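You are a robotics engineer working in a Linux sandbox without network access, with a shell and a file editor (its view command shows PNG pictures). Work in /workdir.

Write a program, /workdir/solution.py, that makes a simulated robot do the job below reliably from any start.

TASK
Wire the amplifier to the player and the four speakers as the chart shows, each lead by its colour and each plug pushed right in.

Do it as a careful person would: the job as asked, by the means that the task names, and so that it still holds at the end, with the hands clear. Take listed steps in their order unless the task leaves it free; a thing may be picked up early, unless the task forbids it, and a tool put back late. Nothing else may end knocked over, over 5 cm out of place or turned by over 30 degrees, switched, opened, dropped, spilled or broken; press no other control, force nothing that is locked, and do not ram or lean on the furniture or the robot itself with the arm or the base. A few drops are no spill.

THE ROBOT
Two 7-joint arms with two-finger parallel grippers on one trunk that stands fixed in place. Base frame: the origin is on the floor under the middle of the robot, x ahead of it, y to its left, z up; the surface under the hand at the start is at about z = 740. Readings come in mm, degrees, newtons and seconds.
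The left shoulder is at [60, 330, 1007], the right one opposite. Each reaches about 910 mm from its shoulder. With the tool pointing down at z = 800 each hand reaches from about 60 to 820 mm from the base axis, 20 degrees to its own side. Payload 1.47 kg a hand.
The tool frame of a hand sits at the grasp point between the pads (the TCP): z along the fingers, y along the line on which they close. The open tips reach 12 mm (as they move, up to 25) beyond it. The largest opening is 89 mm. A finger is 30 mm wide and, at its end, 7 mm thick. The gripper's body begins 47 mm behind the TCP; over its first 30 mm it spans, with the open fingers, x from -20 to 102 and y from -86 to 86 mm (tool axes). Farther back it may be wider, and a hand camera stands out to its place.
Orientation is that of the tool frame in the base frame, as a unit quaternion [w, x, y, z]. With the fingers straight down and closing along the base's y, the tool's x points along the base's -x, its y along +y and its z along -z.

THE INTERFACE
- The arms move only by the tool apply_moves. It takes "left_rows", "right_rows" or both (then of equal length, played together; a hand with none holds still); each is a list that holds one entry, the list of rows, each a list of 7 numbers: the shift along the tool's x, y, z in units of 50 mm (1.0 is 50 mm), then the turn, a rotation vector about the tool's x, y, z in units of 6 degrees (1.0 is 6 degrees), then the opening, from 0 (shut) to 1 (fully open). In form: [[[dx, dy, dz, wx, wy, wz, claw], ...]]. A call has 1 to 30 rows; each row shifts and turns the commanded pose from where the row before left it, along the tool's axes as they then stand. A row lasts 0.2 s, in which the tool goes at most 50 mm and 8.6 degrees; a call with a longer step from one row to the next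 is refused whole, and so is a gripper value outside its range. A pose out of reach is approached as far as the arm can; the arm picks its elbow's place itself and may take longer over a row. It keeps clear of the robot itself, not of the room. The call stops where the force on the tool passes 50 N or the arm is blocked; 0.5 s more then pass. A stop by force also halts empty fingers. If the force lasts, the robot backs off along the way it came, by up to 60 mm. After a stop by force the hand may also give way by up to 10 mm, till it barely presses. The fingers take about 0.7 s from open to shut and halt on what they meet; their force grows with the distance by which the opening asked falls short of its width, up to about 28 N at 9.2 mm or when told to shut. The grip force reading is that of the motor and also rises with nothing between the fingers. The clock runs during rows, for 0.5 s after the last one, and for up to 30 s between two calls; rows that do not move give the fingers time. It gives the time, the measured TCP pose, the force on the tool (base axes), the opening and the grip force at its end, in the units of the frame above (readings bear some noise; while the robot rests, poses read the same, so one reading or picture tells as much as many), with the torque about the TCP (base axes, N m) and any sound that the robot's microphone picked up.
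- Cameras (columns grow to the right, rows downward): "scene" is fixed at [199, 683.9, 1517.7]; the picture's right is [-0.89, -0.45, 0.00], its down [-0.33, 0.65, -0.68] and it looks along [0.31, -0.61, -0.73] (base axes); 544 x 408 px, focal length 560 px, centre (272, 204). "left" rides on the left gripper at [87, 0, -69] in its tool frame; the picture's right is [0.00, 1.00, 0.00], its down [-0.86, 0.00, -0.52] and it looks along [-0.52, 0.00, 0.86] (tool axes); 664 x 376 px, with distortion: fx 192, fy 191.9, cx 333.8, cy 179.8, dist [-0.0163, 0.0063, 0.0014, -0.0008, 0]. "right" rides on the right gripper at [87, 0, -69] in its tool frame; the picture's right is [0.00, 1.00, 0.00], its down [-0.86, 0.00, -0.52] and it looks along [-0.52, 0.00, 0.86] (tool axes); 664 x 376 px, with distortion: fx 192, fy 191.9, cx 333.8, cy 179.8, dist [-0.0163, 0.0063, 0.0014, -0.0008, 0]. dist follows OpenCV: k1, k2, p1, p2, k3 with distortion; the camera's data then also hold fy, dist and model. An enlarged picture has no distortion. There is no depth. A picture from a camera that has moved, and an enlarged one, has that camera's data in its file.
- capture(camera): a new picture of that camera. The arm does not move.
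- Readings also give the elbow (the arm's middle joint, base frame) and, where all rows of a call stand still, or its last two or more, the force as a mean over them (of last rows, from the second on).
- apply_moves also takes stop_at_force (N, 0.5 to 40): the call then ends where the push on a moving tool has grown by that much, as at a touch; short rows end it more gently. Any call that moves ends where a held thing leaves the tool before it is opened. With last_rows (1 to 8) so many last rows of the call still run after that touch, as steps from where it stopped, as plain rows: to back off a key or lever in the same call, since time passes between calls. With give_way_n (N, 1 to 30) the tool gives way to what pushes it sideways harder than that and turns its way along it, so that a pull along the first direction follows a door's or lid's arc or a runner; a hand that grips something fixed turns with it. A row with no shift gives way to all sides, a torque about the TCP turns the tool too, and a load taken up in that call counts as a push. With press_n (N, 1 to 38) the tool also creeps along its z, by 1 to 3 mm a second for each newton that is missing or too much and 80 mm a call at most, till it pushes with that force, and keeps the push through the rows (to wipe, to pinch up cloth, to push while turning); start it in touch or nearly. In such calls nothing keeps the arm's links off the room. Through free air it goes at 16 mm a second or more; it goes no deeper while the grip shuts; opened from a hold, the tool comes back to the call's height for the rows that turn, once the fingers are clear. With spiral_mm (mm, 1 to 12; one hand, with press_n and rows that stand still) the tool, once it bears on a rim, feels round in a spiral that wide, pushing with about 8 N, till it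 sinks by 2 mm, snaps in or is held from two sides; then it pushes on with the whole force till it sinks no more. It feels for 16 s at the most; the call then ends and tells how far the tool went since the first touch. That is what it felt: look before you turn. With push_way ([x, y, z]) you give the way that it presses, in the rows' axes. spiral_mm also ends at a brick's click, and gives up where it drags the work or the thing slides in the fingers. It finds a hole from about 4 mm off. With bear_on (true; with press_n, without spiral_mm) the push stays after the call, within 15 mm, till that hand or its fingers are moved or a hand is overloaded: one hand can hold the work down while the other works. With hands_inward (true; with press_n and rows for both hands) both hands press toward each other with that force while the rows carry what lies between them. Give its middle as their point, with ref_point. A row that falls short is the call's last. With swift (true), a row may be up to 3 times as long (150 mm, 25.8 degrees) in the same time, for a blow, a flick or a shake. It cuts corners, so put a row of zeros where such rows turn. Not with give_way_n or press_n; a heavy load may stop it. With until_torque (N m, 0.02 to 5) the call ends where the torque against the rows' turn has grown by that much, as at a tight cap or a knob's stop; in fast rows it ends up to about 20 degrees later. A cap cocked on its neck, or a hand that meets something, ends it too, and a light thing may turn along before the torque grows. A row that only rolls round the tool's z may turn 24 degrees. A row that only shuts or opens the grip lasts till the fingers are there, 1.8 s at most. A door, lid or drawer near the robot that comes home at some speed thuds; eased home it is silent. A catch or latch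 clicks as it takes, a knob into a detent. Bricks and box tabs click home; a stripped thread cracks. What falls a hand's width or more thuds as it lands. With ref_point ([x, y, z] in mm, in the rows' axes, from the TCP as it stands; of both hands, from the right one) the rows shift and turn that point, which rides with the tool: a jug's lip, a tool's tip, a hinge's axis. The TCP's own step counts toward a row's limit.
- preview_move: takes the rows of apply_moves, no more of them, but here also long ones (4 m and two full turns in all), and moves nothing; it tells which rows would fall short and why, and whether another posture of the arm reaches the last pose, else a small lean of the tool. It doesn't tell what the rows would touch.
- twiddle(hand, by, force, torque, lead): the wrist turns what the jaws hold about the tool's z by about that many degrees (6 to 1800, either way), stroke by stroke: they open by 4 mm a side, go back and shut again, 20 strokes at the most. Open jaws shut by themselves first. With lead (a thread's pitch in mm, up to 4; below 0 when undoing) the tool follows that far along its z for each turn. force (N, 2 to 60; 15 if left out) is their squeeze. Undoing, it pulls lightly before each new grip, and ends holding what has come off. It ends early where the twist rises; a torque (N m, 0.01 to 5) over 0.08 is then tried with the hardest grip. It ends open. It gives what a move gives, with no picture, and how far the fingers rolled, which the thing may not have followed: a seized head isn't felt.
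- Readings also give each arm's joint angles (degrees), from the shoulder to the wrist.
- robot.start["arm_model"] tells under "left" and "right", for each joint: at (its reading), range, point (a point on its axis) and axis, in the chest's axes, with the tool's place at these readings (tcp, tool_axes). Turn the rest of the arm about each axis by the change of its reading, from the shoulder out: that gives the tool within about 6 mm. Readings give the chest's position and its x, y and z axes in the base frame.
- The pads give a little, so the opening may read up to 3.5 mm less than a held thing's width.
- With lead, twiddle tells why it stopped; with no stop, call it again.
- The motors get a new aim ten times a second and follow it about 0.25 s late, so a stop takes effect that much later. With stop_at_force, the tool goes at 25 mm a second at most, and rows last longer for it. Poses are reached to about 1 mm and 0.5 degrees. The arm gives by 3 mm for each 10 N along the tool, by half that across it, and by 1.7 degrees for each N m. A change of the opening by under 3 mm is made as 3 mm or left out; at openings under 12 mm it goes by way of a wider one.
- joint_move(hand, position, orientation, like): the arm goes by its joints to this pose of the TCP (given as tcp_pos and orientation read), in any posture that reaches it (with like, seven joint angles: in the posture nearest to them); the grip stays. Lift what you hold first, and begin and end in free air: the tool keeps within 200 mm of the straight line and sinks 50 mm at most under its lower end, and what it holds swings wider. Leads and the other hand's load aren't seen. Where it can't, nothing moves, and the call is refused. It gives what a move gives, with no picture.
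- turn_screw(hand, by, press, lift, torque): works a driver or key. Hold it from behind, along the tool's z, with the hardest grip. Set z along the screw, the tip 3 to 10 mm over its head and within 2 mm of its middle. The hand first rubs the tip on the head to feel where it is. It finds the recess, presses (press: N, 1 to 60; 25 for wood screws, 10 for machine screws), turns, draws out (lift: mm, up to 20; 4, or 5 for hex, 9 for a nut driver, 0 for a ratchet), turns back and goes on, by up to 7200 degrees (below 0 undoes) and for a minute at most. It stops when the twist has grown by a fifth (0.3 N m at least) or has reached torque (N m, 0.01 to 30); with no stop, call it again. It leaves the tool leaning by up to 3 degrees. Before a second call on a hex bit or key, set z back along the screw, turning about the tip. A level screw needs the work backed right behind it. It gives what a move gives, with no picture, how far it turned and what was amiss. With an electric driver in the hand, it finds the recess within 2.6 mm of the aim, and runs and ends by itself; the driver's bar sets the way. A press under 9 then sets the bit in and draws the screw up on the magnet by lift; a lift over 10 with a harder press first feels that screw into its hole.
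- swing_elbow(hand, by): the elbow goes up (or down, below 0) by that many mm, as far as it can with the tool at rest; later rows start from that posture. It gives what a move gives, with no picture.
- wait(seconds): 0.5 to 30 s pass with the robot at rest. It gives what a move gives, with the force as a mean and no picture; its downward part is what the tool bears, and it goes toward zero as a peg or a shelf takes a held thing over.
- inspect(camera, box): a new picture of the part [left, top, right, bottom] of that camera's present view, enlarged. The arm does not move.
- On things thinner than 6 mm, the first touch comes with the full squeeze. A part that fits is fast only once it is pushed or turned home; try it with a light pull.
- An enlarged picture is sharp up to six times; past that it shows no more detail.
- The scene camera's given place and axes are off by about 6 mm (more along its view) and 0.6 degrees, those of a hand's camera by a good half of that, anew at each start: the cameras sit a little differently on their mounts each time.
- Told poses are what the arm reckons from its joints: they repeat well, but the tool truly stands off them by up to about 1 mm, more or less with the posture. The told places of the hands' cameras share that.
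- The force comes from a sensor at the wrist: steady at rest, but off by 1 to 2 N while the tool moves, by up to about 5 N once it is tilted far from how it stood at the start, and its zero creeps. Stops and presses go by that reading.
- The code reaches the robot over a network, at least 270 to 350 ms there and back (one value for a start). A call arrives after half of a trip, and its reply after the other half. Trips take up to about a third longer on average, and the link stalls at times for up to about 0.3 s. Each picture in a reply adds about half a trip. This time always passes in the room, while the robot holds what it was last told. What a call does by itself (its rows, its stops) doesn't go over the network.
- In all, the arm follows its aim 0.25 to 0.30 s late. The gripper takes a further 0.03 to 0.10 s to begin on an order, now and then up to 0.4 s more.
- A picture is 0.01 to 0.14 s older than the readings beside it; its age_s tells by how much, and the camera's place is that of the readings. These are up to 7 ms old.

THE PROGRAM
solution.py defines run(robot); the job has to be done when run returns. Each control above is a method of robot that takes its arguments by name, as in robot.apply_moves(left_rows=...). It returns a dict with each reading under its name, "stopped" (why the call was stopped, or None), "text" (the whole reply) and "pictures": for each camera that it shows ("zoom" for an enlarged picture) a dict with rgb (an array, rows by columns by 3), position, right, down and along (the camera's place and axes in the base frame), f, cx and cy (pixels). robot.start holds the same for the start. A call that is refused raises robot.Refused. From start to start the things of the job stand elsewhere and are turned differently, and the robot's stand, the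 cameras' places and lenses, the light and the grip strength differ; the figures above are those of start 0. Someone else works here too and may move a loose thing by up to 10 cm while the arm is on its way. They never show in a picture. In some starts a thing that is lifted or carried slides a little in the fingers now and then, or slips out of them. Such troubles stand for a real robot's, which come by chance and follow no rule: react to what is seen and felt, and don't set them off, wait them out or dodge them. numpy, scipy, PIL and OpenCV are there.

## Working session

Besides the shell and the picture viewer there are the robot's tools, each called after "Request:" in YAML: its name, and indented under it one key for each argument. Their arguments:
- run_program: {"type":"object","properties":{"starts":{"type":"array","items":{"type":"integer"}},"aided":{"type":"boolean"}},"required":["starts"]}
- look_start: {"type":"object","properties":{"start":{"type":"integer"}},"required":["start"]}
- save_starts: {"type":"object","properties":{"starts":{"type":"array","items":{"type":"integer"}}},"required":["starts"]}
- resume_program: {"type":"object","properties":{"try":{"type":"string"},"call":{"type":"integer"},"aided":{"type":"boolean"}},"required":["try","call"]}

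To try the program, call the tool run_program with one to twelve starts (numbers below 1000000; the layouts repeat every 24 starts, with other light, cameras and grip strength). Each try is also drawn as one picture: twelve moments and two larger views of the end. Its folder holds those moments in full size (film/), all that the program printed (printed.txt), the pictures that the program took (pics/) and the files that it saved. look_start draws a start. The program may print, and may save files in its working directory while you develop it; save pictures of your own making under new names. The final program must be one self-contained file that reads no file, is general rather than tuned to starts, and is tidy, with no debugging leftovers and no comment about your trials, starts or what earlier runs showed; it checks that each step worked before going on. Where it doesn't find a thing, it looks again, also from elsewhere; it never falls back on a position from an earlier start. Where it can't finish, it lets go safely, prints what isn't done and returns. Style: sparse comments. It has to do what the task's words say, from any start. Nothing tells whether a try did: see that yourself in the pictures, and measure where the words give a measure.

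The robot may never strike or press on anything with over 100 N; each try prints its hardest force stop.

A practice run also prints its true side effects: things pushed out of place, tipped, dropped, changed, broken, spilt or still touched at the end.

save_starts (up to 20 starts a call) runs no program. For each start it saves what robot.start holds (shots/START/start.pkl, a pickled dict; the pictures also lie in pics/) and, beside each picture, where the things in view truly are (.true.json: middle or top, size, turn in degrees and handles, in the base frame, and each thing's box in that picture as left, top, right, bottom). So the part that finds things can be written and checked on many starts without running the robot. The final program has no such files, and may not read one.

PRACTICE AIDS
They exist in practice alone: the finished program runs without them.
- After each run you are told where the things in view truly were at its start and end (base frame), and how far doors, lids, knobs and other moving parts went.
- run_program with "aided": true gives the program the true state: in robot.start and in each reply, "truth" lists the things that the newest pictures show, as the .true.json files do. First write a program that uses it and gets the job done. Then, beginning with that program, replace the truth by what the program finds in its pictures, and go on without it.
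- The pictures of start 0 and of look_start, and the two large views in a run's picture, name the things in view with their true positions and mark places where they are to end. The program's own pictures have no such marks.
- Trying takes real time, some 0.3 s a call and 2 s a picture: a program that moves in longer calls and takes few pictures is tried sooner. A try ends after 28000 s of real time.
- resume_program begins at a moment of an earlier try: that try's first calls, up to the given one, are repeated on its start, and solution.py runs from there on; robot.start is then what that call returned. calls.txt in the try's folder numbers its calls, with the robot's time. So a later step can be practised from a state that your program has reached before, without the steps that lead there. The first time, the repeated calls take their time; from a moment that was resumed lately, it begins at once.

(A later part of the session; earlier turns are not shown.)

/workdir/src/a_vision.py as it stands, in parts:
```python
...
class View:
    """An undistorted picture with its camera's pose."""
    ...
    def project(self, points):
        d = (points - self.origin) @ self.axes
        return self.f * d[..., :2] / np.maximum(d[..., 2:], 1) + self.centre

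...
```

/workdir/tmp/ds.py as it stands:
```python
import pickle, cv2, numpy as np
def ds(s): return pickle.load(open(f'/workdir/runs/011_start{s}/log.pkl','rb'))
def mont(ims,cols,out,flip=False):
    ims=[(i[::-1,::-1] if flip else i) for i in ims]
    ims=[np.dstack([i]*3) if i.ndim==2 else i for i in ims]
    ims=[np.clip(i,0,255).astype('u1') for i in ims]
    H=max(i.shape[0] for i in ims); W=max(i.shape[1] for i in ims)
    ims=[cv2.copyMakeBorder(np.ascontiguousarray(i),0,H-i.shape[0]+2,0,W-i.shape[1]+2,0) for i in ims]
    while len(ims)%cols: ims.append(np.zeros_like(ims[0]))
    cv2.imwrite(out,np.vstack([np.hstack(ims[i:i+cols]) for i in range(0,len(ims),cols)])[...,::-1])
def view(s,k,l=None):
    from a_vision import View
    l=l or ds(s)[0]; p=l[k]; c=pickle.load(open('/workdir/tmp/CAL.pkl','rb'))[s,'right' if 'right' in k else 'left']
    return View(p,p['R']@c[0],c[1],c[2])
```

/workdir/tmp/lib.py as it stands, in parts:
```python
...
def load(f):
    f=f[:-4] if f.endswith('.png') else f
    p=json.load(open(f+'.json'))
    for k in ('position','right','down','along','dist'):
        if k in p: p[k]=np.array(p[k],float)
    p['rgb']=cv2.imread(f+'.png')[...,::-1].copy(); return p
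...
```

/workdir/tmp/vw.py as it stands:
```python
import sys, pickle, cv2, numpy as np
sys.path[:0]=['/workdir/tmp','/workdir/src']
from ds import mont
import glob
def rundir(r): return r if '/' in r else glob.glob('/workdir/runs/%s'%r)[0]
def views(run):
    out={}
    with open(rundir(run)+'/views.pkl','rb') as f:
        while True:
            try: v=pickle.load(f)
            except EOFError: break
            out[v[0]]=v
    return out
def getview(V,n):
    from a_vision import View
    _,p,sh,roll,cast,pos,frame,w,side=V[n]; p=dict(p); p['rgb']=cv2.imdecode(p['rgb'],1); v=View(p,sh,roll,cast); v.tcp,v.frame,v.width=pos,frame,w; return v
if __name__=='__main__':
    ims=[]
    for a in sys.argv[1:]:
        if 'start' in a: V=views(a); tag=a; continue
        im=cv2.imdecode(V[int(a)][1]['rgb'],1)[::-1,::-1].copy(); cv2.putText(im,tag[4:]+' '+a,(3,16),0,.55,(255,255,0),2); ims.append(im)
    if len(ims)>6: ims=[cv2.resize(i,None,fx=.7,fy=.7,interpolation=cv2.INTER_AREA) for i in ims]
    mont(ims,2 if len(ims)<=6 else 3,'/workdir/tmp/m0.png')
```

Request:
run_program:
  starts: [1]

```text
start 1: the program ran to its end; ended at 25 s after 16 calls; force stops 0; side effects: none; picture: runs/017_start1/film.png
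truly, at the start (base frame, mm): white audio lead middle [308.0, 300.0, 744.0]; white jack plug middle [351.0, 212.0, 746.0], turned 16.0 degrees; white jack plug middle [325.0, 201.0, 746.0], turned -4.0 degrees; red audio lead middle [423.0, -34.0, 743.0]; red jack plug middle [437.0, 65.0, 746.0], turned 2.0 degrees; red jack plug middle [401.0, 64.0, 746.0], turned -177.0 degrees; green audio lead middle [309.0, 220.0, 743.0]; green jack plug middle [340.0, 128.0, 746.0], turned 6.0 degrees; green jack plug middle [305.0, 121.0, 746.0], turned 11.0 degrees; blue audio lead middle [430.0, 242.0, 743.0]; blue jack plug middle [434.0, 144.0, 746.0], turned 173.0 degrees; blue jack plug middle [399.0, 149.0, 746.0], turned 173.0 degrees; yellow audio lead middle [304.0, -76.0, 745.0]; yellow jack plug middle [359.0, 27.0, 746.0], turned 159.0 degrees; yellow jack plug middle [328.0, 28.0, 746.0], turned 159.0 degrees; purple audio lead middle [266.0, -16.0, 742.0]
truly, at the end (base frame, mm): white audio lead middle [308.0, 300.0, 744.0]; white jack plug middle [351.0, 212.0, 746.0], turned 16.0 degrees; white jack plug middle [325.0, 201.0, 746.0], turned -4.0 degrees; red audio lead middle [423.0, -34.0, 743.0]; red jack plug middle [437.0, 65.0, 746.0], turned 2.0 degrees; red jack plug middle [401.0, 64.0, 746.0], turned -177.0 degrees; green audio lead middle [309.0, 220.0, 743.0]; green jack plug middle [340.0, 128.0, 746.0], turned 6.0 degrees; green jack plug middle [305.0, 121.0, 746.0], turned 11.0 degrees; blue audio lead middle [430.0, 242.0, 743.0]; blue jack plug middle [434.0, 144.0, 746.0], turned 173.0 degrees; blue jack plug middle [399.0, 149.0, 746.0], turned 173.0 degrees; yellow audio lead middle [304.0, -76.0, 745.0]; yellow jack plug middle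 [359.0, 27.0, 746.0], turned 159.0 degrees; yellow jack plug middle [328.0, 28.0, 746.0], turned 159.0 degrees; purple audio lead middle [266.0, -16.0, 742.0]
115.57387360206721 24.231042731024534
```

```bash
cd /workdir && cat > tmp/sh.py <<'EOF'
import pickle,sys,cv2,numpy as np
sys.path[:0]=['src','tmp']
from a_vision import *
from ds import mont
out=pickle.load(open('runs/017_start1/shape.pkl','rb'))
ims=[]
for i in (1,3,4,5):
    p,pos,fr,w=out[i]; v=View(p)
    a=np.arange(-120,120,0.4); z=np.arange(-130,40,0.4)
    ax = fr[:,1] if i<5 else fr[:,0]
    g=pos+a[None,:,None]*ax+z[:,None,None]*fr[:,2]
    uv=np.float32(v.project(g)); im=cv2.remap(p['rgb'],uv[...,0],uv[...,1],cv2.INTER_LINEAR)
    im=np.uint8(255*(im/255.)**0.6)
    for t in range(-120,121,20):
        c=int((t+120)/0.4); im[::4,min(c,599)]=(255,255,0); cv2.putText(im,str(t),(c,422),0,.35,(255,0,0),1)
    for t in range(-120,41,20):
        r=int((t+130)/0.4); im[min(r,424),::4]=(255,255,0); cv2.putText(im,str(t),(2,r),0,.35,(255,0,0),1)
    cv2.putText(im,'w%.0f'%w,(30,20),0,.6,(255,0,0),2); ims.append(im)
mont(ims,2,'tmp/m0.png')
EOF
python tmp/sh.py
```

```text
(no output)
```

View /workdir/tmp/m0.png

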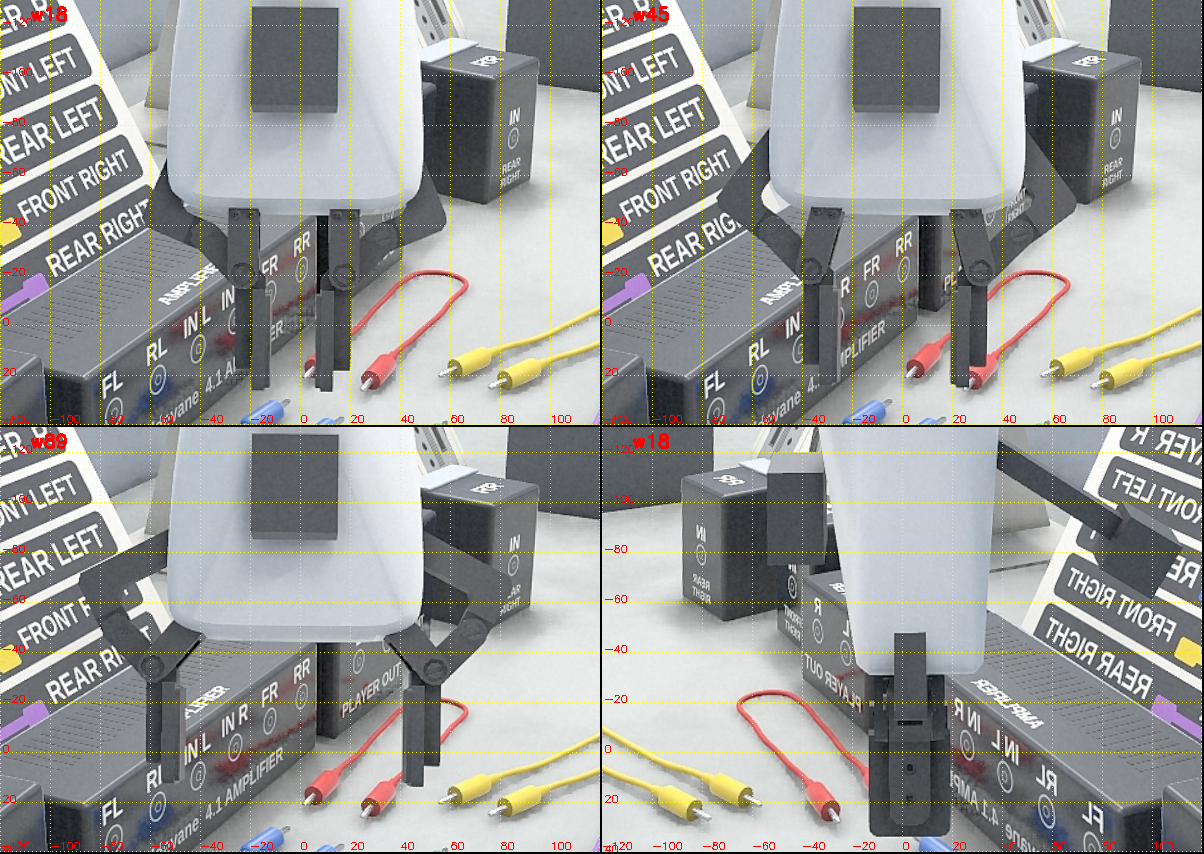

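```bash
cd /workdir && grep -n -v '^    ' runs/015_start4/log.txt | sed 's/stopped in row.*//' | head -75 | cut -c1-200; cat runs/015_start4/printed.txt | tail -5
```

```text
3:[3] calibrated right (-4.8,-0.29,4.8) (0,0,0.22) (1.05,1.01,0.94) 0.61
6:[10] calibrated left (-1.01,3.3,2.83) (0,0,-0.17) (1.02,1.01,0.97) 0.56
9:[13] survey AMPLIFIER(561.2,136.0,-5.5,0.88) RL(583.3,330.9,-0.12,0.92) FL(482.0,366.8,2.28,0.95)
12:[18] survey AMPLIFIER(562.0,137.6,-5.5,0.88) PLAYER(585.7,-68.1,0.85,0.84) RL(584.5,330.7,-0.02,0.89) FR(564.6,-172.7,1.07,0.89)
15:[23] survey PLAYER(586.3,-65.4,-0.64,0.85) RR(559.5,-281.1,-2.81,0.89) FR(564.4,-171.9,0.60,0.91)
18:[29] locate FL (482.5,366.8,2.35) 0.96
19:[29] slide FL ((482.5,366.8,2.35),(482.5,366.8,2.35),(482.5,425.7,0.00)) (((522.5,368.5,835.0),362.4),((522.5,368.5,835.0),362.4),((522.5,425.7,835.0),360.0)) (0.00,0.10,0.20,0.30)
32:[53] locate FL (482.5,425.6,0.56) 0.96
39:[71] pushed AMPLIFIER 585.7 
49:[94] pushed FL 585.6 
57:[111] pushed FR 586.0 
64:[125] pushed RR 585.9 
69:[130] search blue (((520.7,82.4),-100.0,1.22),((485.7,90.4),-100.0,1.21))
73:[138] locate RL (584.2,330.9,0.02) 0.97
74:[138] grip 0.89 left (260.0,8,23,False,True,False)
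79:[145] measure blue (520.7,82.4,746.0) (521.7,79.4,746.0) ((521.3,81.5,745.6),-102.6,1.55,0.89)
80:[145] grip 1.50 left (77.7,12,23,False,False,True)
87:!! Setback: a finger landed on something
91:[165] search blue (((522.7,84.4),-100.0,1.22),((486.7,89.4),-100.0,1.22))
94:[168] locate RL (584.2,331.0,-0.13) 0.96
95:[168] grip 1.50 left (80.0,12,23,False,False,True)
100:[175] measure blue (522.7,84.4,746.0) (521.5,81.6,748.1) ((520.9,82.3,746.3),-101.3,-4.3,0.82)
101:[175] grip 1.50 left (77.7,12,23,False,False,True)
106:!! Setback: a finger landed on something
110:[188] search blue (((522.7,83.9),-100.0,1.22),((486.7,89.9),-100.0,1.22))
113:[191] locate RL (583.7,330.6,-0.04) 0.96
114:[191] grip 1.50 left (80.0,12,23,False,False,True)
119:[196] measure blue (522.7,83.9,746.0) (522.7,83.9,746.0) ((521.3,82.6,745.2),-101.2,-3.1,0.81)
120:[196] grip 1.78 left (78.3,29,23,False,False,True)
125:!! Setback: a finger landed on something
129:[209] search blue (((522.7,83.9),-100.0,1.22),((486.7,89.9),-100.0,1.21))
132:[212] locate RL (584.2,331.0,-0.01) 0.96
133:[212] grip 1.50 left (80.0,12,23,False,False,True)
138:[218] measure blue (522.7,83.9,746.0) (522.7,83.9,746.0) ((521.2,82.8,745.2),-101.6,-3.2,0.82)
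139:[218] grip 1.50 left (77.8,12,23,False,False,True)
144:!! Setback: a finger landed on something
148:[231] search blue (((522.7,83.9),-100.0,1.22),((487.7,91.9),-100.0,1.22))
151:[235] locate RL (583.8,330.9,-0.05) 0.96
152:[235] grip 1.50 left (80.0,12,23,False,False,True)
157:[241] measure blue (522.7,83.9,746.0) (522.7,83.9,746.0) ((521.2,82.7,745.6),-101.5,-2.74,0.82)
158:[241] grip 1.50 left (77.6,12,23,False,False,True)
164:!! Setback: the fingers closed to 10.3 mm
169:[258] search blue (((486.7,89.9),-100.0,1.22),((520.7,81.9),-100.0,1.21))
172:[261] locate RL (583.9,330.7,-0.09) 0.97
173:[261] grip 0.89 left (260.0,8,23,False,True,False)
180:[271] measure blue (520.7,81.9,746.0) (520.7,80.1,746.4) ((519.8,81.3,746.7),-102.9,0.83,0.89)
181:[271] grip 1.78 left (77.8,29,23,False,False,True)
188:!! Setback: a finger landed on something
192:[291] search blue (((487.7,90.9),-100.0,1.22),((521.7,83.9),-100.0,1.21))
195:[294] locate RL (584.0,330.7,-0.08) 0.96
196:[294] grip 1.50 left (80.0,12,23,False,False,True)
201:[301] measure blue (521.7,83.9,746.0) (520.7,81.9,746.0) ((519.8,81.9,745.5),-101.7,-2.86,0.82)
202:[301] grip 1.50 left (76.9,12,23,False,False,True)
207:[309] held (11.2,-0.00,20.5)
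208:[309] lay down 1.36 (448.0,172.3,766.5) 180.0
219:[328] search blue (((474.7,98.4),-70.0,1.22),((487.7,134.4),-20.0,1.15))
222:[332] locate RL (584.0,330.6,-0.06) 0.96
223:[332] grip 0.06 left (-20.0,12,23,False,True,False)
228:[338] measure blue (487.7,134.4,746.0) (487.3,134.6,746.9) ((485.6,134.3,746.9),-22.5,-1.86,0.88)
229:[338] grip 0.39 left (-22.3,12,23,True,True,False)
235:[349] held (-11.9,0.00,22.4)
241:[356] sight (-0.21,0.64,0.00) 0.56 slip 1.00 0.83
244:[361] depth 1.28
247:[370] depth 14.3
252:[375] gap blue -0.40 0.65 1.00 ring (0.86,-0.72,0.00) 0.20
253:[375] RESULT blue (RL,0.00) True -0.40
257:[379] search blue (((475.7,117.4),-80.0,1.19))
260:[381] locate AMPLIFIER (586.0,134.8,0.08) 0.92
261:[381] grip 0.22 left (280.0,12,23,False,True,False)
268:[390] measure blue (475.7,117.4,746.0) (475.7,115.4,746.0) ((476.3,117.1,745.8),-76.2,0.45,0.86)
269:[390] grip 0.22 left (283.8,12,23,False,True,False)
274:[400] held (-12.5,-0.00,20.8)
280:[407] sight (-0.75,-0.65,0.00) 0.44 slip -0.00 0.83
283:[412] depth 9.9
285:[415] depth 14.7
Setback: the right hand was held up
Setback: the right hand was held up
Setback: the right hand was held up
Setback: the right hand was held up
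seated 5
```

View /workdir/runs/015_start4/film.png

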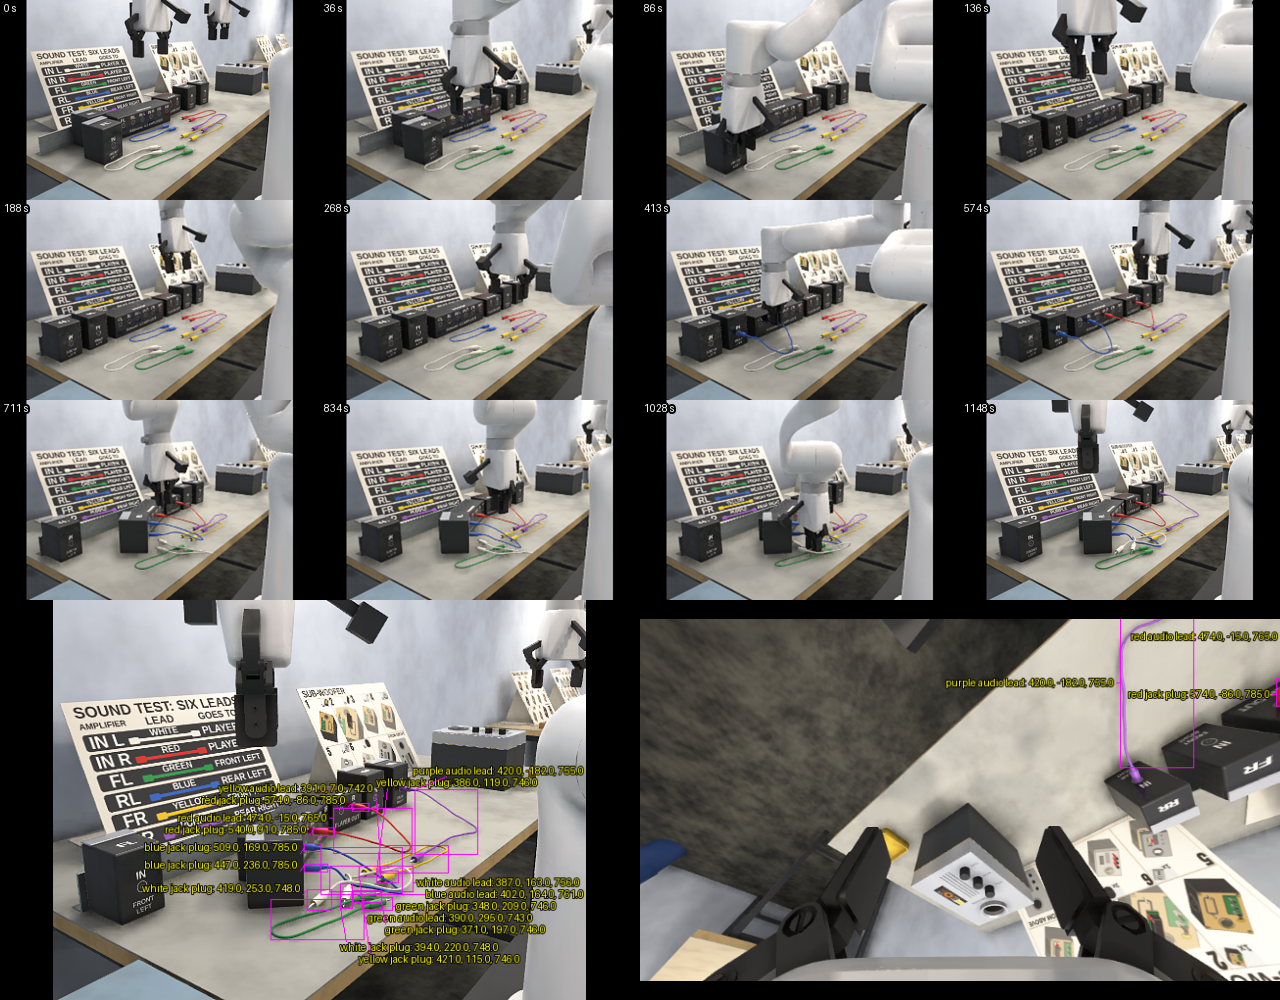

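```bash
cd /workdir && awk '/^\[5[6-9][0-9]\]/{p=1} /^\[7[0-9][0-9]\]/{p=0} p' runs/015_start4/log.txt | sed 's/stopped in row \([0-9]*\) ([a-z]* hand): the force on the tool changed.*/STOP \1/; s/ T([^)]*)//' | cut -c1-230 | head -90
```

```text
[567] search white (((412.7,267.3),-120.0,1.41),((554.7,73.3),0.00,1.24))
    l t570 n3 aim(350.0,196.3,970.0) yaw328/0 at(348.7,196.3,969.2) F(0.00,-0.20,-0.40) w88.3 j-57,-72,55,140,52,97,123  
    l t574 n15 aim(349.5,196.3,969.7) yaw0/0 at(349.4,196.1,969.3) F(0.50,-0.20,0.20) w88.3 j10,-31,13,144,7,66,-162  
    l t577 n5 aim(541.1,135.6,970.0) yaw0/15 at(541.0,136.4,970.1) F(0.30,-0.30,0.20) w88.3 j7,0,17,121,-9,46,-150  
    view 67
[576] locate AMPLIFIER (586.2,135.7,0.12) 0.93
[576] grip 0.00 left (0.00,12,23,False,True,False)
    l t580 n3 aim(554.7,143.3,880.0) yaw0/0 at(555.0,143.3,880.2) F(0.40,-0.10,0.10) w30.4 j6,17,16,111,-6,53,-155  
    view 68
!! Setback: the white plug is not where it was
    l t581 n1 aim(554.8,143.3,890.0) yaw0/0 at(554.6,143.6,890.2) F(0.30,-0.10,-0.20) w30.4 j6,16,16,110,-5,54,-156  
    l t583 n3 aim(465.7,170.3,960.0) yaw0/-10 at(465.1,170.0,960.1) F(0.40,0.00,0.10) w88.8 j3,1,17,115,3,73,-161  
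    view 69
[582] search white (((413.7,270.3),-120.0,1.45),((446.7,250.3),-120.0,1.31))
    l t585 n4 aim(541.2,135.7,970.0) yaw0/15 at(541.5,135.9,969.4) F(0.30,0.00,-0.40) w88.8 j5,0,19,121,-8,46,-151  
    view 70
[585] locate AMPLIFIER (586.2,135.6,0.08) 0.92
[585] grip 0.27 left (240.0,12,23,False,True,False)
    l t588 n5 aim(350.0,175.5,920.0) yaw0/0 at(349.7,175.7,919.8) F(0.50,-0.20,0.10) w88.8 j10,-26,18,149,9,56,-160  
    l t591 n11 aim(349.9,175.6,919.9) yaw240/0 at(350.0,175.8,919.8) F(0.20,-0.40,0.10) w88.8 j-37,-48,57,146,42,71,53  
    l t593 n4 aim(507.3,215.3,880.0) yaw240/0 at(507.4,215.4,879.6) F(0.40,-0.20,0.10) w29.9 j-89,-27,98,124,34,56,50  
    view 71
    l t595 n2 aim(446.7,250.3,880.0) yaw240/0 at(446.3,250.5,880.0) F(0.10,-0.10,0.10) w29.9 j-65,-27,74,139,33,54,46  
    view 72
[594] measure white (446.7,250.3,746.0) (445.1,246.9,747.6) ((444.6,247.7,746.5),-122.9,-6.3,0.73)
[594] grip 0.73 left (239.1,16,23,True,True,False)
    l t597 n1 aim(452.8,261.2,880.0) yaw239/0 at(453.0,260.2,880.0) F(0.20,-0.10,-0.20) w22.8 j-68,-26,75,138,31,54,45  
    l t599 n4 aim(452.8,261.2,788.9) yaw239/0 at(453.3,262.1,788.7) F(0.30,-0.40,0.30) w22.8 j-96,-23,108,141,38,38,41  
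    l t602 n14 aim(452.8,261.2,761.9) yaw239/0 at(453.6,261.1,774.3) F(1.10,-0.40,0.40) w23.2 j-100,-25,113,141,41,36,39 {'stop_at_force': 3} ["STOP 10
    l t602 n1 aim(453.6,261.1,774.5) yaw239/-0 at(453.4,261.9,774.4) F(1.30,-0.80,0.50) w23.2 j-100,-25,113,141,41,36,39  
!! Setback: a finger landed on something
    l t604 n3 aim(453.5,261.4,890.0) yaw239/-0 at(452.5,261.2,890.4) F(0.60,0.00,0.00) w22.8 j-65,-26,72,137,30,55,46  
    l t608 n15 aim(465.7,260.3,960.0) yaw340/-10 at(465.4,260.6,960.5) F(0.80,-0.20,0.30) w88.8 j-87,-48,77,116,40,89,136  
    view 73
[607] search white (((412.7,268.3),-120.0,1.38),((555.7,75.3),0.00,1.21))
    l t611 n3 aim(350.0,198.0,970.0) yaw328/0 at(349.8,198.3,969.8) F(0.50,-0.20,0.00) w88.8 j-50,-63,54,140,46,89,129  
    l t615 n15 aim(349.9,198.1,969.9) yaw0/0 at(350.5,198.0,969.6) F(0.30,-0.30,-0.20) w88.8 j18,-30,5,144,3,66,-158  
    l t618 n5 aim(541.2,135.6,970.0) yaw0/15 at(541.0,135.5,969.8) F(0.10,-0.20,-0.20) w88.8 j16,0,8,121,-8,46,-151  
    view 74
[617] locate AMPLIFIER (586.2,135.7,0.05) 0.92
[617] grip 0.00 left (0.00,12,23,False,True,False)
    l t620 n3 aim(555.7,145.3,880.0) yaw0/0 at(555.6,145.5,879.7) F(0.30,-0.10,-0.30) w29.7 j14,17,7,111,-3,53,-158  
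    view 75
!! Setback: the white plug is not where it was
    l t621 n1 aim(555.6,145.4,890.0) yaw0/0 at(555.6,145.4,890.1) F(0.50,-0.20,-0.20) w29.7 j14,16,7,110,-3,54,-158  
    l t623 n3 aim(465.7,171.8,960.0) yaw0/-10 at(465.1,172.2,959.3) F(0.40,-0.10,-0.20) w88.8 j12,1,8,116,3,72,-162  
    view 76
[622] search white (((413.7,270.8),-120.0,1.44),((445.7,248.8),-120.0,1.29))
    l t625 n4 aim(541.2,135.7,970.0) yaw0/15 at(541.1,135.6,970.3) F(0.40,-0.20,0.10) w88.8 j14,0,10,120,-8,46,-151  
    view 77
[625] locate AMPLIFIER (585.8,135.9,0.06) 0.92
[625] grip 0.27 left (240.0,12,23,False,True,False)
    l t629 n5 aim(350.0,174.7,920.0) yaw0/0 at(350.2,174.6,920.2) F(0.00,0.00,0.10) w88.8 j19,-25,9,149,4,56,-156  
    l t632 n11 aim(350.1,174.7,920.1) yaw240/0 at(351.0,175.0,919.5) F(0.40,0.20,0.00) w88.8 j-28,-39,51,147,33,64,61  
    l t634 n4 aim(506.3,213.8,880.0) yaw240/0 at(506.0,213.7,879.3) F(0.30,-0.10,0.30) w29.7 j-52,13,69,126,-16,50,87  
    view 78
    l t636 n2 aim(445.7,248.8,880.0) yaw240/0 at(445.4,248.9,879.1) F(0.20,-0.10,0.20) w29.7 j-54,-17,65,140,20,49,56  
    view 79
[636] measure white (445.7,248.8,746.0) (445.2,247.7,748.3) ((444.4,247.8,746.3),-122.6,-6.0,0.76)
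[636] grip 1.64 left (238.5,29,18,True,False,False)
    l t639 n1 aim(459.6,272.2,880.0) yaw238/0 at(459.1,271.7,879.9) F(0.20,-0.10,0.10) w17.7 j-57,-13,65,138,16,48,54  
    l t641 n4 aim(459.6,272.2,789.0) yaw238/0 at(459.7,271.5,788.5) F(0.10,-0.20,0.50) w17.7 j-54,15,61,142,-24,33,85  
    l t644 n14 aim(459.6,272.2,762.0) yaw238/0 at(460.3,271.4,768.5) F(-0.20,0.40,2.20) w17.9 j-50,20,56,141,-32,32,90 {'stop_at_force': 3} ["STOP 13
    l t645 n1 aim(460.3,271.4,768.7) yaw238/-0 at(459.3,272.2,769.0) F(0.60,-0.30,1.70) w17.7 j-51,19,56,142,-32,31,89  
    l t646 n1 aim(459.9,271.7,768.8) yaw238/-0 at(459.2,272.2,768.9) F(0.40,-0.30,0.20) w6.9 j-51,19,56,142,-32,31,89  
[646] held (-28.7,0.00,23.0)
[646] lay down 0.53 (416.1,208.5,769.0) 348.3
    l t648 n3 aim(459.9,271.7,815.0) yaw238/-0 at(459.6,272.5,814.7) F(0.20,-0.10,-0.10) w6.9 j-64,9,71,142,-14,36,77  
    l t652 n16 aim(416.1,208.5,814.9) yaw348/0 at(415.9,208.6,814.8) F(0.90,0.20,-0.20) w6.9 j-61,-10,81,147,17,35,175  
    l t654 n2 aim(416.1,208.5,781.0) yaw348/0 at(416.0,208.3,781.4) F(1.80,0.40,0.80) w6.9 j-87,-14,109,148,26,30,168  
    l t656 n5 aim(416.1,208.5,769.0) yaw348/0 at(416.6,208.1,769.4) F(2.50,0.50,2.00) w6.9 j-88,-20,112,146,37,31,160 {'stop_at_force': 3} 
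    l t657 n1 aim(416.1,208.5,769.0) yaw348/0 at(416.8,208.8,769.2) F(3.0,0.10,1.40) w22.1 j-88,-20,112,146,37,31,160  
    l t658 n3 aim(416.1,208.5,890.0) yaw348/0 at(415.3,208.7,888.9) F(3.3,-0.20,-3.4) w21.6 j-51,-31,67,142,34,57,160  
    l t660 n3 aim(465.7,259.8,960.0) yaw340/-10 at(465.2,260.2,959.6) F(0.30,-0.10,0.00) w88.8 j-71,-15,76,120,13,74,159  
    view 80
[660] search white (((415.7,247.8),0.00,1.45),((445.7,197.8),-20.0,1.21))
    l t663 n5 aim(350.0,96.8,970.0) yaw310/0 at(349.6,97.5,970.2) F(0.10,0.10,0.20) w88.8 j-29,-39,57,134,33,73,141  
    l t666 n15 aim(349.8,97.1,970.1) yaw0/0 at(350.0,96.9,969.8) F(0.00,-0.10,0.60) w88.8 j28,-19,10,136,4,63,-144  
    l t669 n6 aim(540.4,-66.3,970.0) yaw0/15 at(541.5,-66.3,970.2) F(0.30,-0.20,0.50) w88.8 j32,22,13,91,-18,57,-128  
    view 81
[668] locate PLAYER (586.2,-63.8,0.79) 0.90
[668] grip 0.22 left (-20.0,12,23,False,True,False)
    l t672 n6 aim(421.7,132.0,880.0) yaw-20/0 at(422.8,131.7,879.2) F(0.10,-0.20,0.50) w29.9 j17,-4,12,136,1,47,-172  
    view 82
    l t674 n2 aim(445.7,197.8,880.0) yaw-20/0 at(446.0,197.6,879.6) F(0.10,-0.30,0.20) w29.9 j68,-7,-49,138,-7,47,-175  
    view 83
[674] measure white (445.7,197.8,746.0) (444.9,199.1,748.0) ((446.3,199.6,746.6),-17.3,-6.7,1.03)
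[674] grip 0.32 left (-17.5,8,23,False,True,False)
    l t676 n1 aim(438.7,201.9,880.0) yaw-17/0 at(439.3,201.1,880.1) F(0.30,-0.10,0.40) w22.8 j67,-9,-48,139,-9,47,-172  
    l t678 n4 aim(438.7,201.9,788.9) yaw-17/0 at(443.2,202.2,806.8) F(0.10,-0.10,0.60) w22.8 j128,-11,-111,142,-19,34,-164  ['stopped in row 4 (left hand): the force on the tool passed its limit at 87 N (the readings are from afte
```

```bash
cd /workdir && grep -n 'passed its limit\|blocked\|out of reach' runs/015_start*/log.txt | sed 's/ T([^)]*)//' | cut -c1-260; awk '/^\[674\]/{p=1} /^\[7[4-9][0-9]\]/{p=0} p' runs/015_start4/log.txt | sed 's/stopped in row \([0-9]*\) ([a-z]* hand): the force on the tool changed.*/STOP \1/; s/ T([^)]*)//' | cut -c1-200 | head -24; python tmp/vw.py 015_start4 69 72 79 80 83 84
```

```text
runs/015_start0/log.txt:458:    l t620 n17 aim(424.8,240.7,828.2) yaw360/0 at(402.3,246.1,827.9) F(0.10,0.00,-0.20) w11.2 j-161,8,175,152,-0,36,175  ['left hand out of reach, approached as far as the arm can: row 15 (row 15: joint 3, 7 at its end (1 is at the 
runs/015_start0/log.txt:461:    l t624 n4 aim(341.6,212.0,827.9) yaw360/0 at(402.3,247.4,827.8) F(-0.30,0.30,0.10) w11.2 j-161,8,174,152,-1,36,176  ['left hand out of reach, approached as far as the arm can: row 1 (row 1: joint 3, 7 at its end (1 is at the sho
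runs/015_start0/log.txt:490:    l t665 n6 aim(425.2,240.5,828.5) yaw360/0 at(415.4,245.6,828.0) F(0.00,-0.20,0.10) w11.2 j-162,2,175,144,0,44,175  ['left hand out of reach, approached as far as the arm can: row 4 (row 4: joint 3, 7 at its end (1 is at the shou
runs/015_start0/log.txt:493:    l t668 n4 aim(352.5,197.3,827.9) yaw360/0 at(415.8,247.0,827.8) F(0.00,0.00,0.20) w11.2 j-162,2,175,144,0,44,175  ['left hand out of reach, approached as far as the arm can: row 1 (row 1: joint 3, 7 at its end (1 is at the shoul
runs/015_start4/log.txt:502:    l t678 n4 aim(438.7,201.9,788.9) yaw-17/0 at(443.2,202.2,806.8) F(0.10,-0.10,0.60) w22.8 j128,-11,-111,142,-19,34,-164  ['stopped in row 4 (left hand): the force on the tool passed its limit at 87 N (the readings are from after 
runs/015_start4/log.txt:519:    l t695 n3 aim(441.0,201.1,791.2) yaw-17/-9 at(442.5,200.5,808.1) F(0.30,-0.10,0.60) w22.3 j130,-22,-111,134,-28,49,-158  ['stopped in row 3 (left hand): the force on the tool passed its limit at 104 N (the readings are from afte
runs/015_start4/log.txt:536:    l t710 n3 aim(442.0,200.7,792.0) yaw-17/-11 at(442.6,199.1,807.8) F(-0.10,-0.20,0.80) w22.3 j124,-39,-102,130,-44,61,-145  ['stopped in row 3 (left hand): the force on the tool passed its limit at 84 N (the readings are from aft
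runs/015_start4/log.txt:542:    l t716 n7 aim(541.0,-171.5,970.0) yaw0/15 at(516.2,-88.0,967.7) F(0.20,0.00,0.50) w88.8 j175,-60,-92,80,-67,91,-105  ['left hand out of reach, approached as far as the arm can: row 5 (row 5: joint 1 at its end (1 is at the shoul
runs/015_start4/log.txt:547:    l t721 n7 aim(541.0,-171.5,970.0) yaw0/15 at(519.7,-87.2,966.0) F(0.40,0.10,0.50) w88.8 j175,-61,-91,80,-69,92,-104  ['left hand out of reach, approached as far as the arm can: row 6 (row 6: joint 1 at its end (1 is at the shoul
runs/015_start4/log.txt:552:    l t728 n7 aim(541.0,-171.5,970.0) yaw0/15 at(518.0,-87.2,966.9) F(0.10,0.20,0.60) w88.8 j175,-61,-91,80,-68,92,-104  ['left hand out of reach, approached as far as the arm can: row 6 (row 6: joint 1 at its end (1 is at the shoul
runs/015_start4/log.txt:557:    l t732 n7 aim(541.0,-171.5,970.0) yaw0/15 at(521.1,-87.7,968.3) F(0.20,0.20,0.50) w88.8 j175,-63,-89,80,-71,94,-104  ['left hand out of reach, approached as far as the arm can: row 6 (row 6: joint 1 at its end (1 is at the shoul
runs/015_start4/log.txt:562:    l t738 n7 aim(541.0,-171.5,970.0) yaw0/15 at(519.4,-88.4,967.6) F(0.10,0.10,0.70) w88.8 j175,-62,-90,80,-70,93,-104  ['left hand out of reach, approached as far as the arm can: row 6 (row 6: joint 1 at its end (1 is at the shoul
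runs/015_start4/log.txt:567:    l t743 n7 aim(541.0,-171.5,970.0) yaw0/15 at(519.2,-87.5,966.7) F(0.20,0.50,0.60) w88.8 j175,-62,-90,80,-70,93,-104  ['left hand out of reach, approached as far as the arm can: row 6 (row 6: joint 1 at its end (1 is at the shoul
runs/015_start4/log.txt:572:    l t748 n7 aim(541.0,-171.5,970.0) yaw0/15 at(520.6,-87.7,966.8) F(0.00,0.30,0.60) w88.8 j175,-62,-89,80,-70,93,-104  ['left hand out of reach, approached as far as the arm can: row 6 (row 6: joint 1 at its end (1 is at the shoul
runs/015_start4/log.txt:577:    l t753 n7 aim(541.0,-171.5,970.0) yaw0/15 at(519.5,-87.5,966.8) F(0.20,0.40,0.50) w88.8 j175,-62,-90,80,-69,93,-104  ['left hand out of reach, approached as far as the arm can: row 6 (row 6: joint 1 at its end (1 is at the shoul
runs/015_start4/log.txt:582:    l t758 n7 aim(541.0,-171.5,970.0) yaw0/15 at(519.0,-88.4,967.2) F(0.20,0.10,0.40) w88.8 j175,-62,-90,80,-69,92,-104  ['left hand out of reach, approached as far as the arm can: row 6 (row 6: joint 1 at its end (1 is at the shoul
runs/015_start4/log.txt:848:    r t1113 n4 aim(540.8,135.9,970.0) yaw0/15 at(504.7,85.4,964.6) F(-1.20,-0.30,0.00) w88.8 j175,-61,-92,79,-64,93,-105  ['right hand out of reach, approached as far as the arm can: row 3 (row 3: joint 1 at its end (1 is at the sho
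runs/015_start4/log.txt:853:    r t1117 n4 aim(540.8,135.9,970.0) yaw0/15 at(510.5,86.1,965.9) F(-0.80,-0.20,-0.40) w88.8 j175,-59,-93,80,-64,91,-105  ['right hand out of reach, approached as far as the arm can: row 3 (row 3: joint 1 at its end (1 is at the sh
runs/015_start4/log.txt:858:    r t1121 n4 aim(540.8,135.9,970.0) yaw0/15 at(511.6,86.1,966.0) F(-0.70,0.10,-0.70) w88.8 j176,-61,-91,79,-66,93,-105  ['right hand out of reach, approached as far as the arm can: row 3 (row 3: joint 1 at its end (1 is at the sho
runs/015_start4/log.txt:863:    r t1125 n4 aim(540.8,135.9,970.0) yaw0/15 at(510.3,87.6,965.3) F(-1.30,0.00,0.30) w88.8 j175,-62,-90,80,-67,93,-104  ['right hand out of reach, approached as far as the arm can: row 3 (row 3: joint 1 at its end (1 is at the shou
runs/015_start4/log.txt:868:    r t1129 n4 aim(540.8,135.9,970.0) yaw0/15 at(512.1,85.4,966.2) F(-1.00,-0.40,0.10) w88.8 j175,-61,-91,79,-66,93,-105  ['right hand out of reach, approached as far as the arm can: row 3 (row 3: joint 1 at its end (1 is at the sho
runs/015_start4/log.txt:873:    r t1133 n4 aim(540.8,135.9,970.0) yaw0/15 at(512.7,86.6,965.9) F(-0.30,0.10,-0.50) w88.8 j176,-62,-90,79,-68,94,-104  ['right hand out of reach, approached as far as the arm can: row 3 (row 3: joint 1 at its end (1 is at the sho
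runs/015_start4/log.txt:878:    r t1138 n4 aim(540.8,135.9,970.0) yaw0/15 at(512.1,86.7,966.8) F(-0.90,0.00,0.00) w88.8 j175,-62,-89,80,-68,94,-104  ['right hand out of reach, approached as far as the arm can: row 3 (row 3: joint 1 at its end (1 is at the shou
runs/015_start4/log.txt:883:    r t1143 n4 aim(540.8,135.9,970.0) yaw0/15 at(511.1,86.5,965.7) F(-1.10,-0.40,-0.20) w88.8 j175,-62,-90,80,-67,93,-104  ['right hand out of reach, approached as far as the arm can: row 3 (row 3: joint 1 at its end (1 is at the sh
[674] measure white (445.7,197.8,746.0) (444.9,199.1,748.0) ((446.3,199.6,746.6),-17.3,-6.7,1.03)
[674] grip 0.32 left (-17.5,8,23,False,True,False)
    l t676 n1 aim(438.7,201.9,880.0) yaw-17/0 at(439.3,201.1,880.1) F(0.30,-0.10,0.40) w22.8 j67,-9,-48,139,-9,47,-172  
    l t678 n4 aim(438.7,201.9,788.9) yaw-17/0 at(443.2,202.2,806.8) F(0.10,-0.10,0.60) w22.8 j128,-11,-111,142,-19,34,-164  ['stopped in row 4 (left hand): the force on the tool passed its limit at 87
!! Setback: the left hand was held up
    l t680 n2 aim(443.2,202.2,890.0) yaw-17/1 at(443.5,201.6,890.4) F(0.10,-0.50,0.60) w22.8 j88,-18,-68,138,-22,51,-162  
    l t682 n3 aim(465.7,222.8,960.0) yaw0/-10 at(465.9,222.6,959.4) F(0.20,-0.40,0.40) w88.8 j94,-7,-78,118,-4,73,-162  
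    view 84
[681] search white (((413.7,245.8),-10.0,1.39),((445.7,198.8),-20.0,1.34))
    l t685 n7 aim(541.2,-63.8,970.0) yaw0/15 at(541.5,-62.3,970.2) F(0.10,-0.10,0.70) w88.8 j88,34,-59,92,23,59,-153  
    view 85
[685] locate PLAYER (586.1,-63.7,0.12) 0.90
[685] grip 0.22 left (-20.0,12,23,False,True,False)
    l t689 n6 aim(421.7,133.0,880.0) yaw-20/0 at(421.9,132.6,880.0) F(0.20,0.00,0.50) w29.7 j101,-12,-71,136,-15,49,-160  
    view 86
    l t691 n2 aim(445.7,198.8,880.0) yaw-20/0 at(445.9,198.6,879.6) F(0.20,-0.50,0.40) w29.7 j94,-16,-73,137,-20,50,-166  
    view 87
[690] measure white (445.7,198.8,746.0) (444.1,199.4,750.0) ((445.5,199.7,747.3),-17.2,-8.7,1.02)
[690] grip 0.46 left (-17.2,8,23,True,True,False)
    l t694 n1 aim(441.0,201.1,880.0) yaw-17/0 at(441.3,200.8,880.2) F(0.30,-0.20,0.40) w22.8 j91,-17,-71,138,-22,50,-162  
    l t695 n3 aim(441.0,201.1,791.2) yaw-17/-9 at(442.5,200.5,808.1) F(0.30,-0.10,0.60) w22.3 j130,-22,-111,134,-28,49,-158  ['stopped in row 3 (left hand): the force on the tool passed its limit at 1
!! Setback: the left hand was held up
    l t696 n2 aim(442.5,200.5,890.0) yaw-17/-8 at(443.2,200.9,889.9) F(0.30,0.40,0.30) w22.8 j108,-22,-85,130,-24,62,-159  
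    l t698 n3 aim(465.7,222.3,960.0) yaw0/-10 at(466.2,222.0,960.3) F(0.30,0.20,0.20) w88.3 j104,-20,-83,118,-17,75,-151  
```

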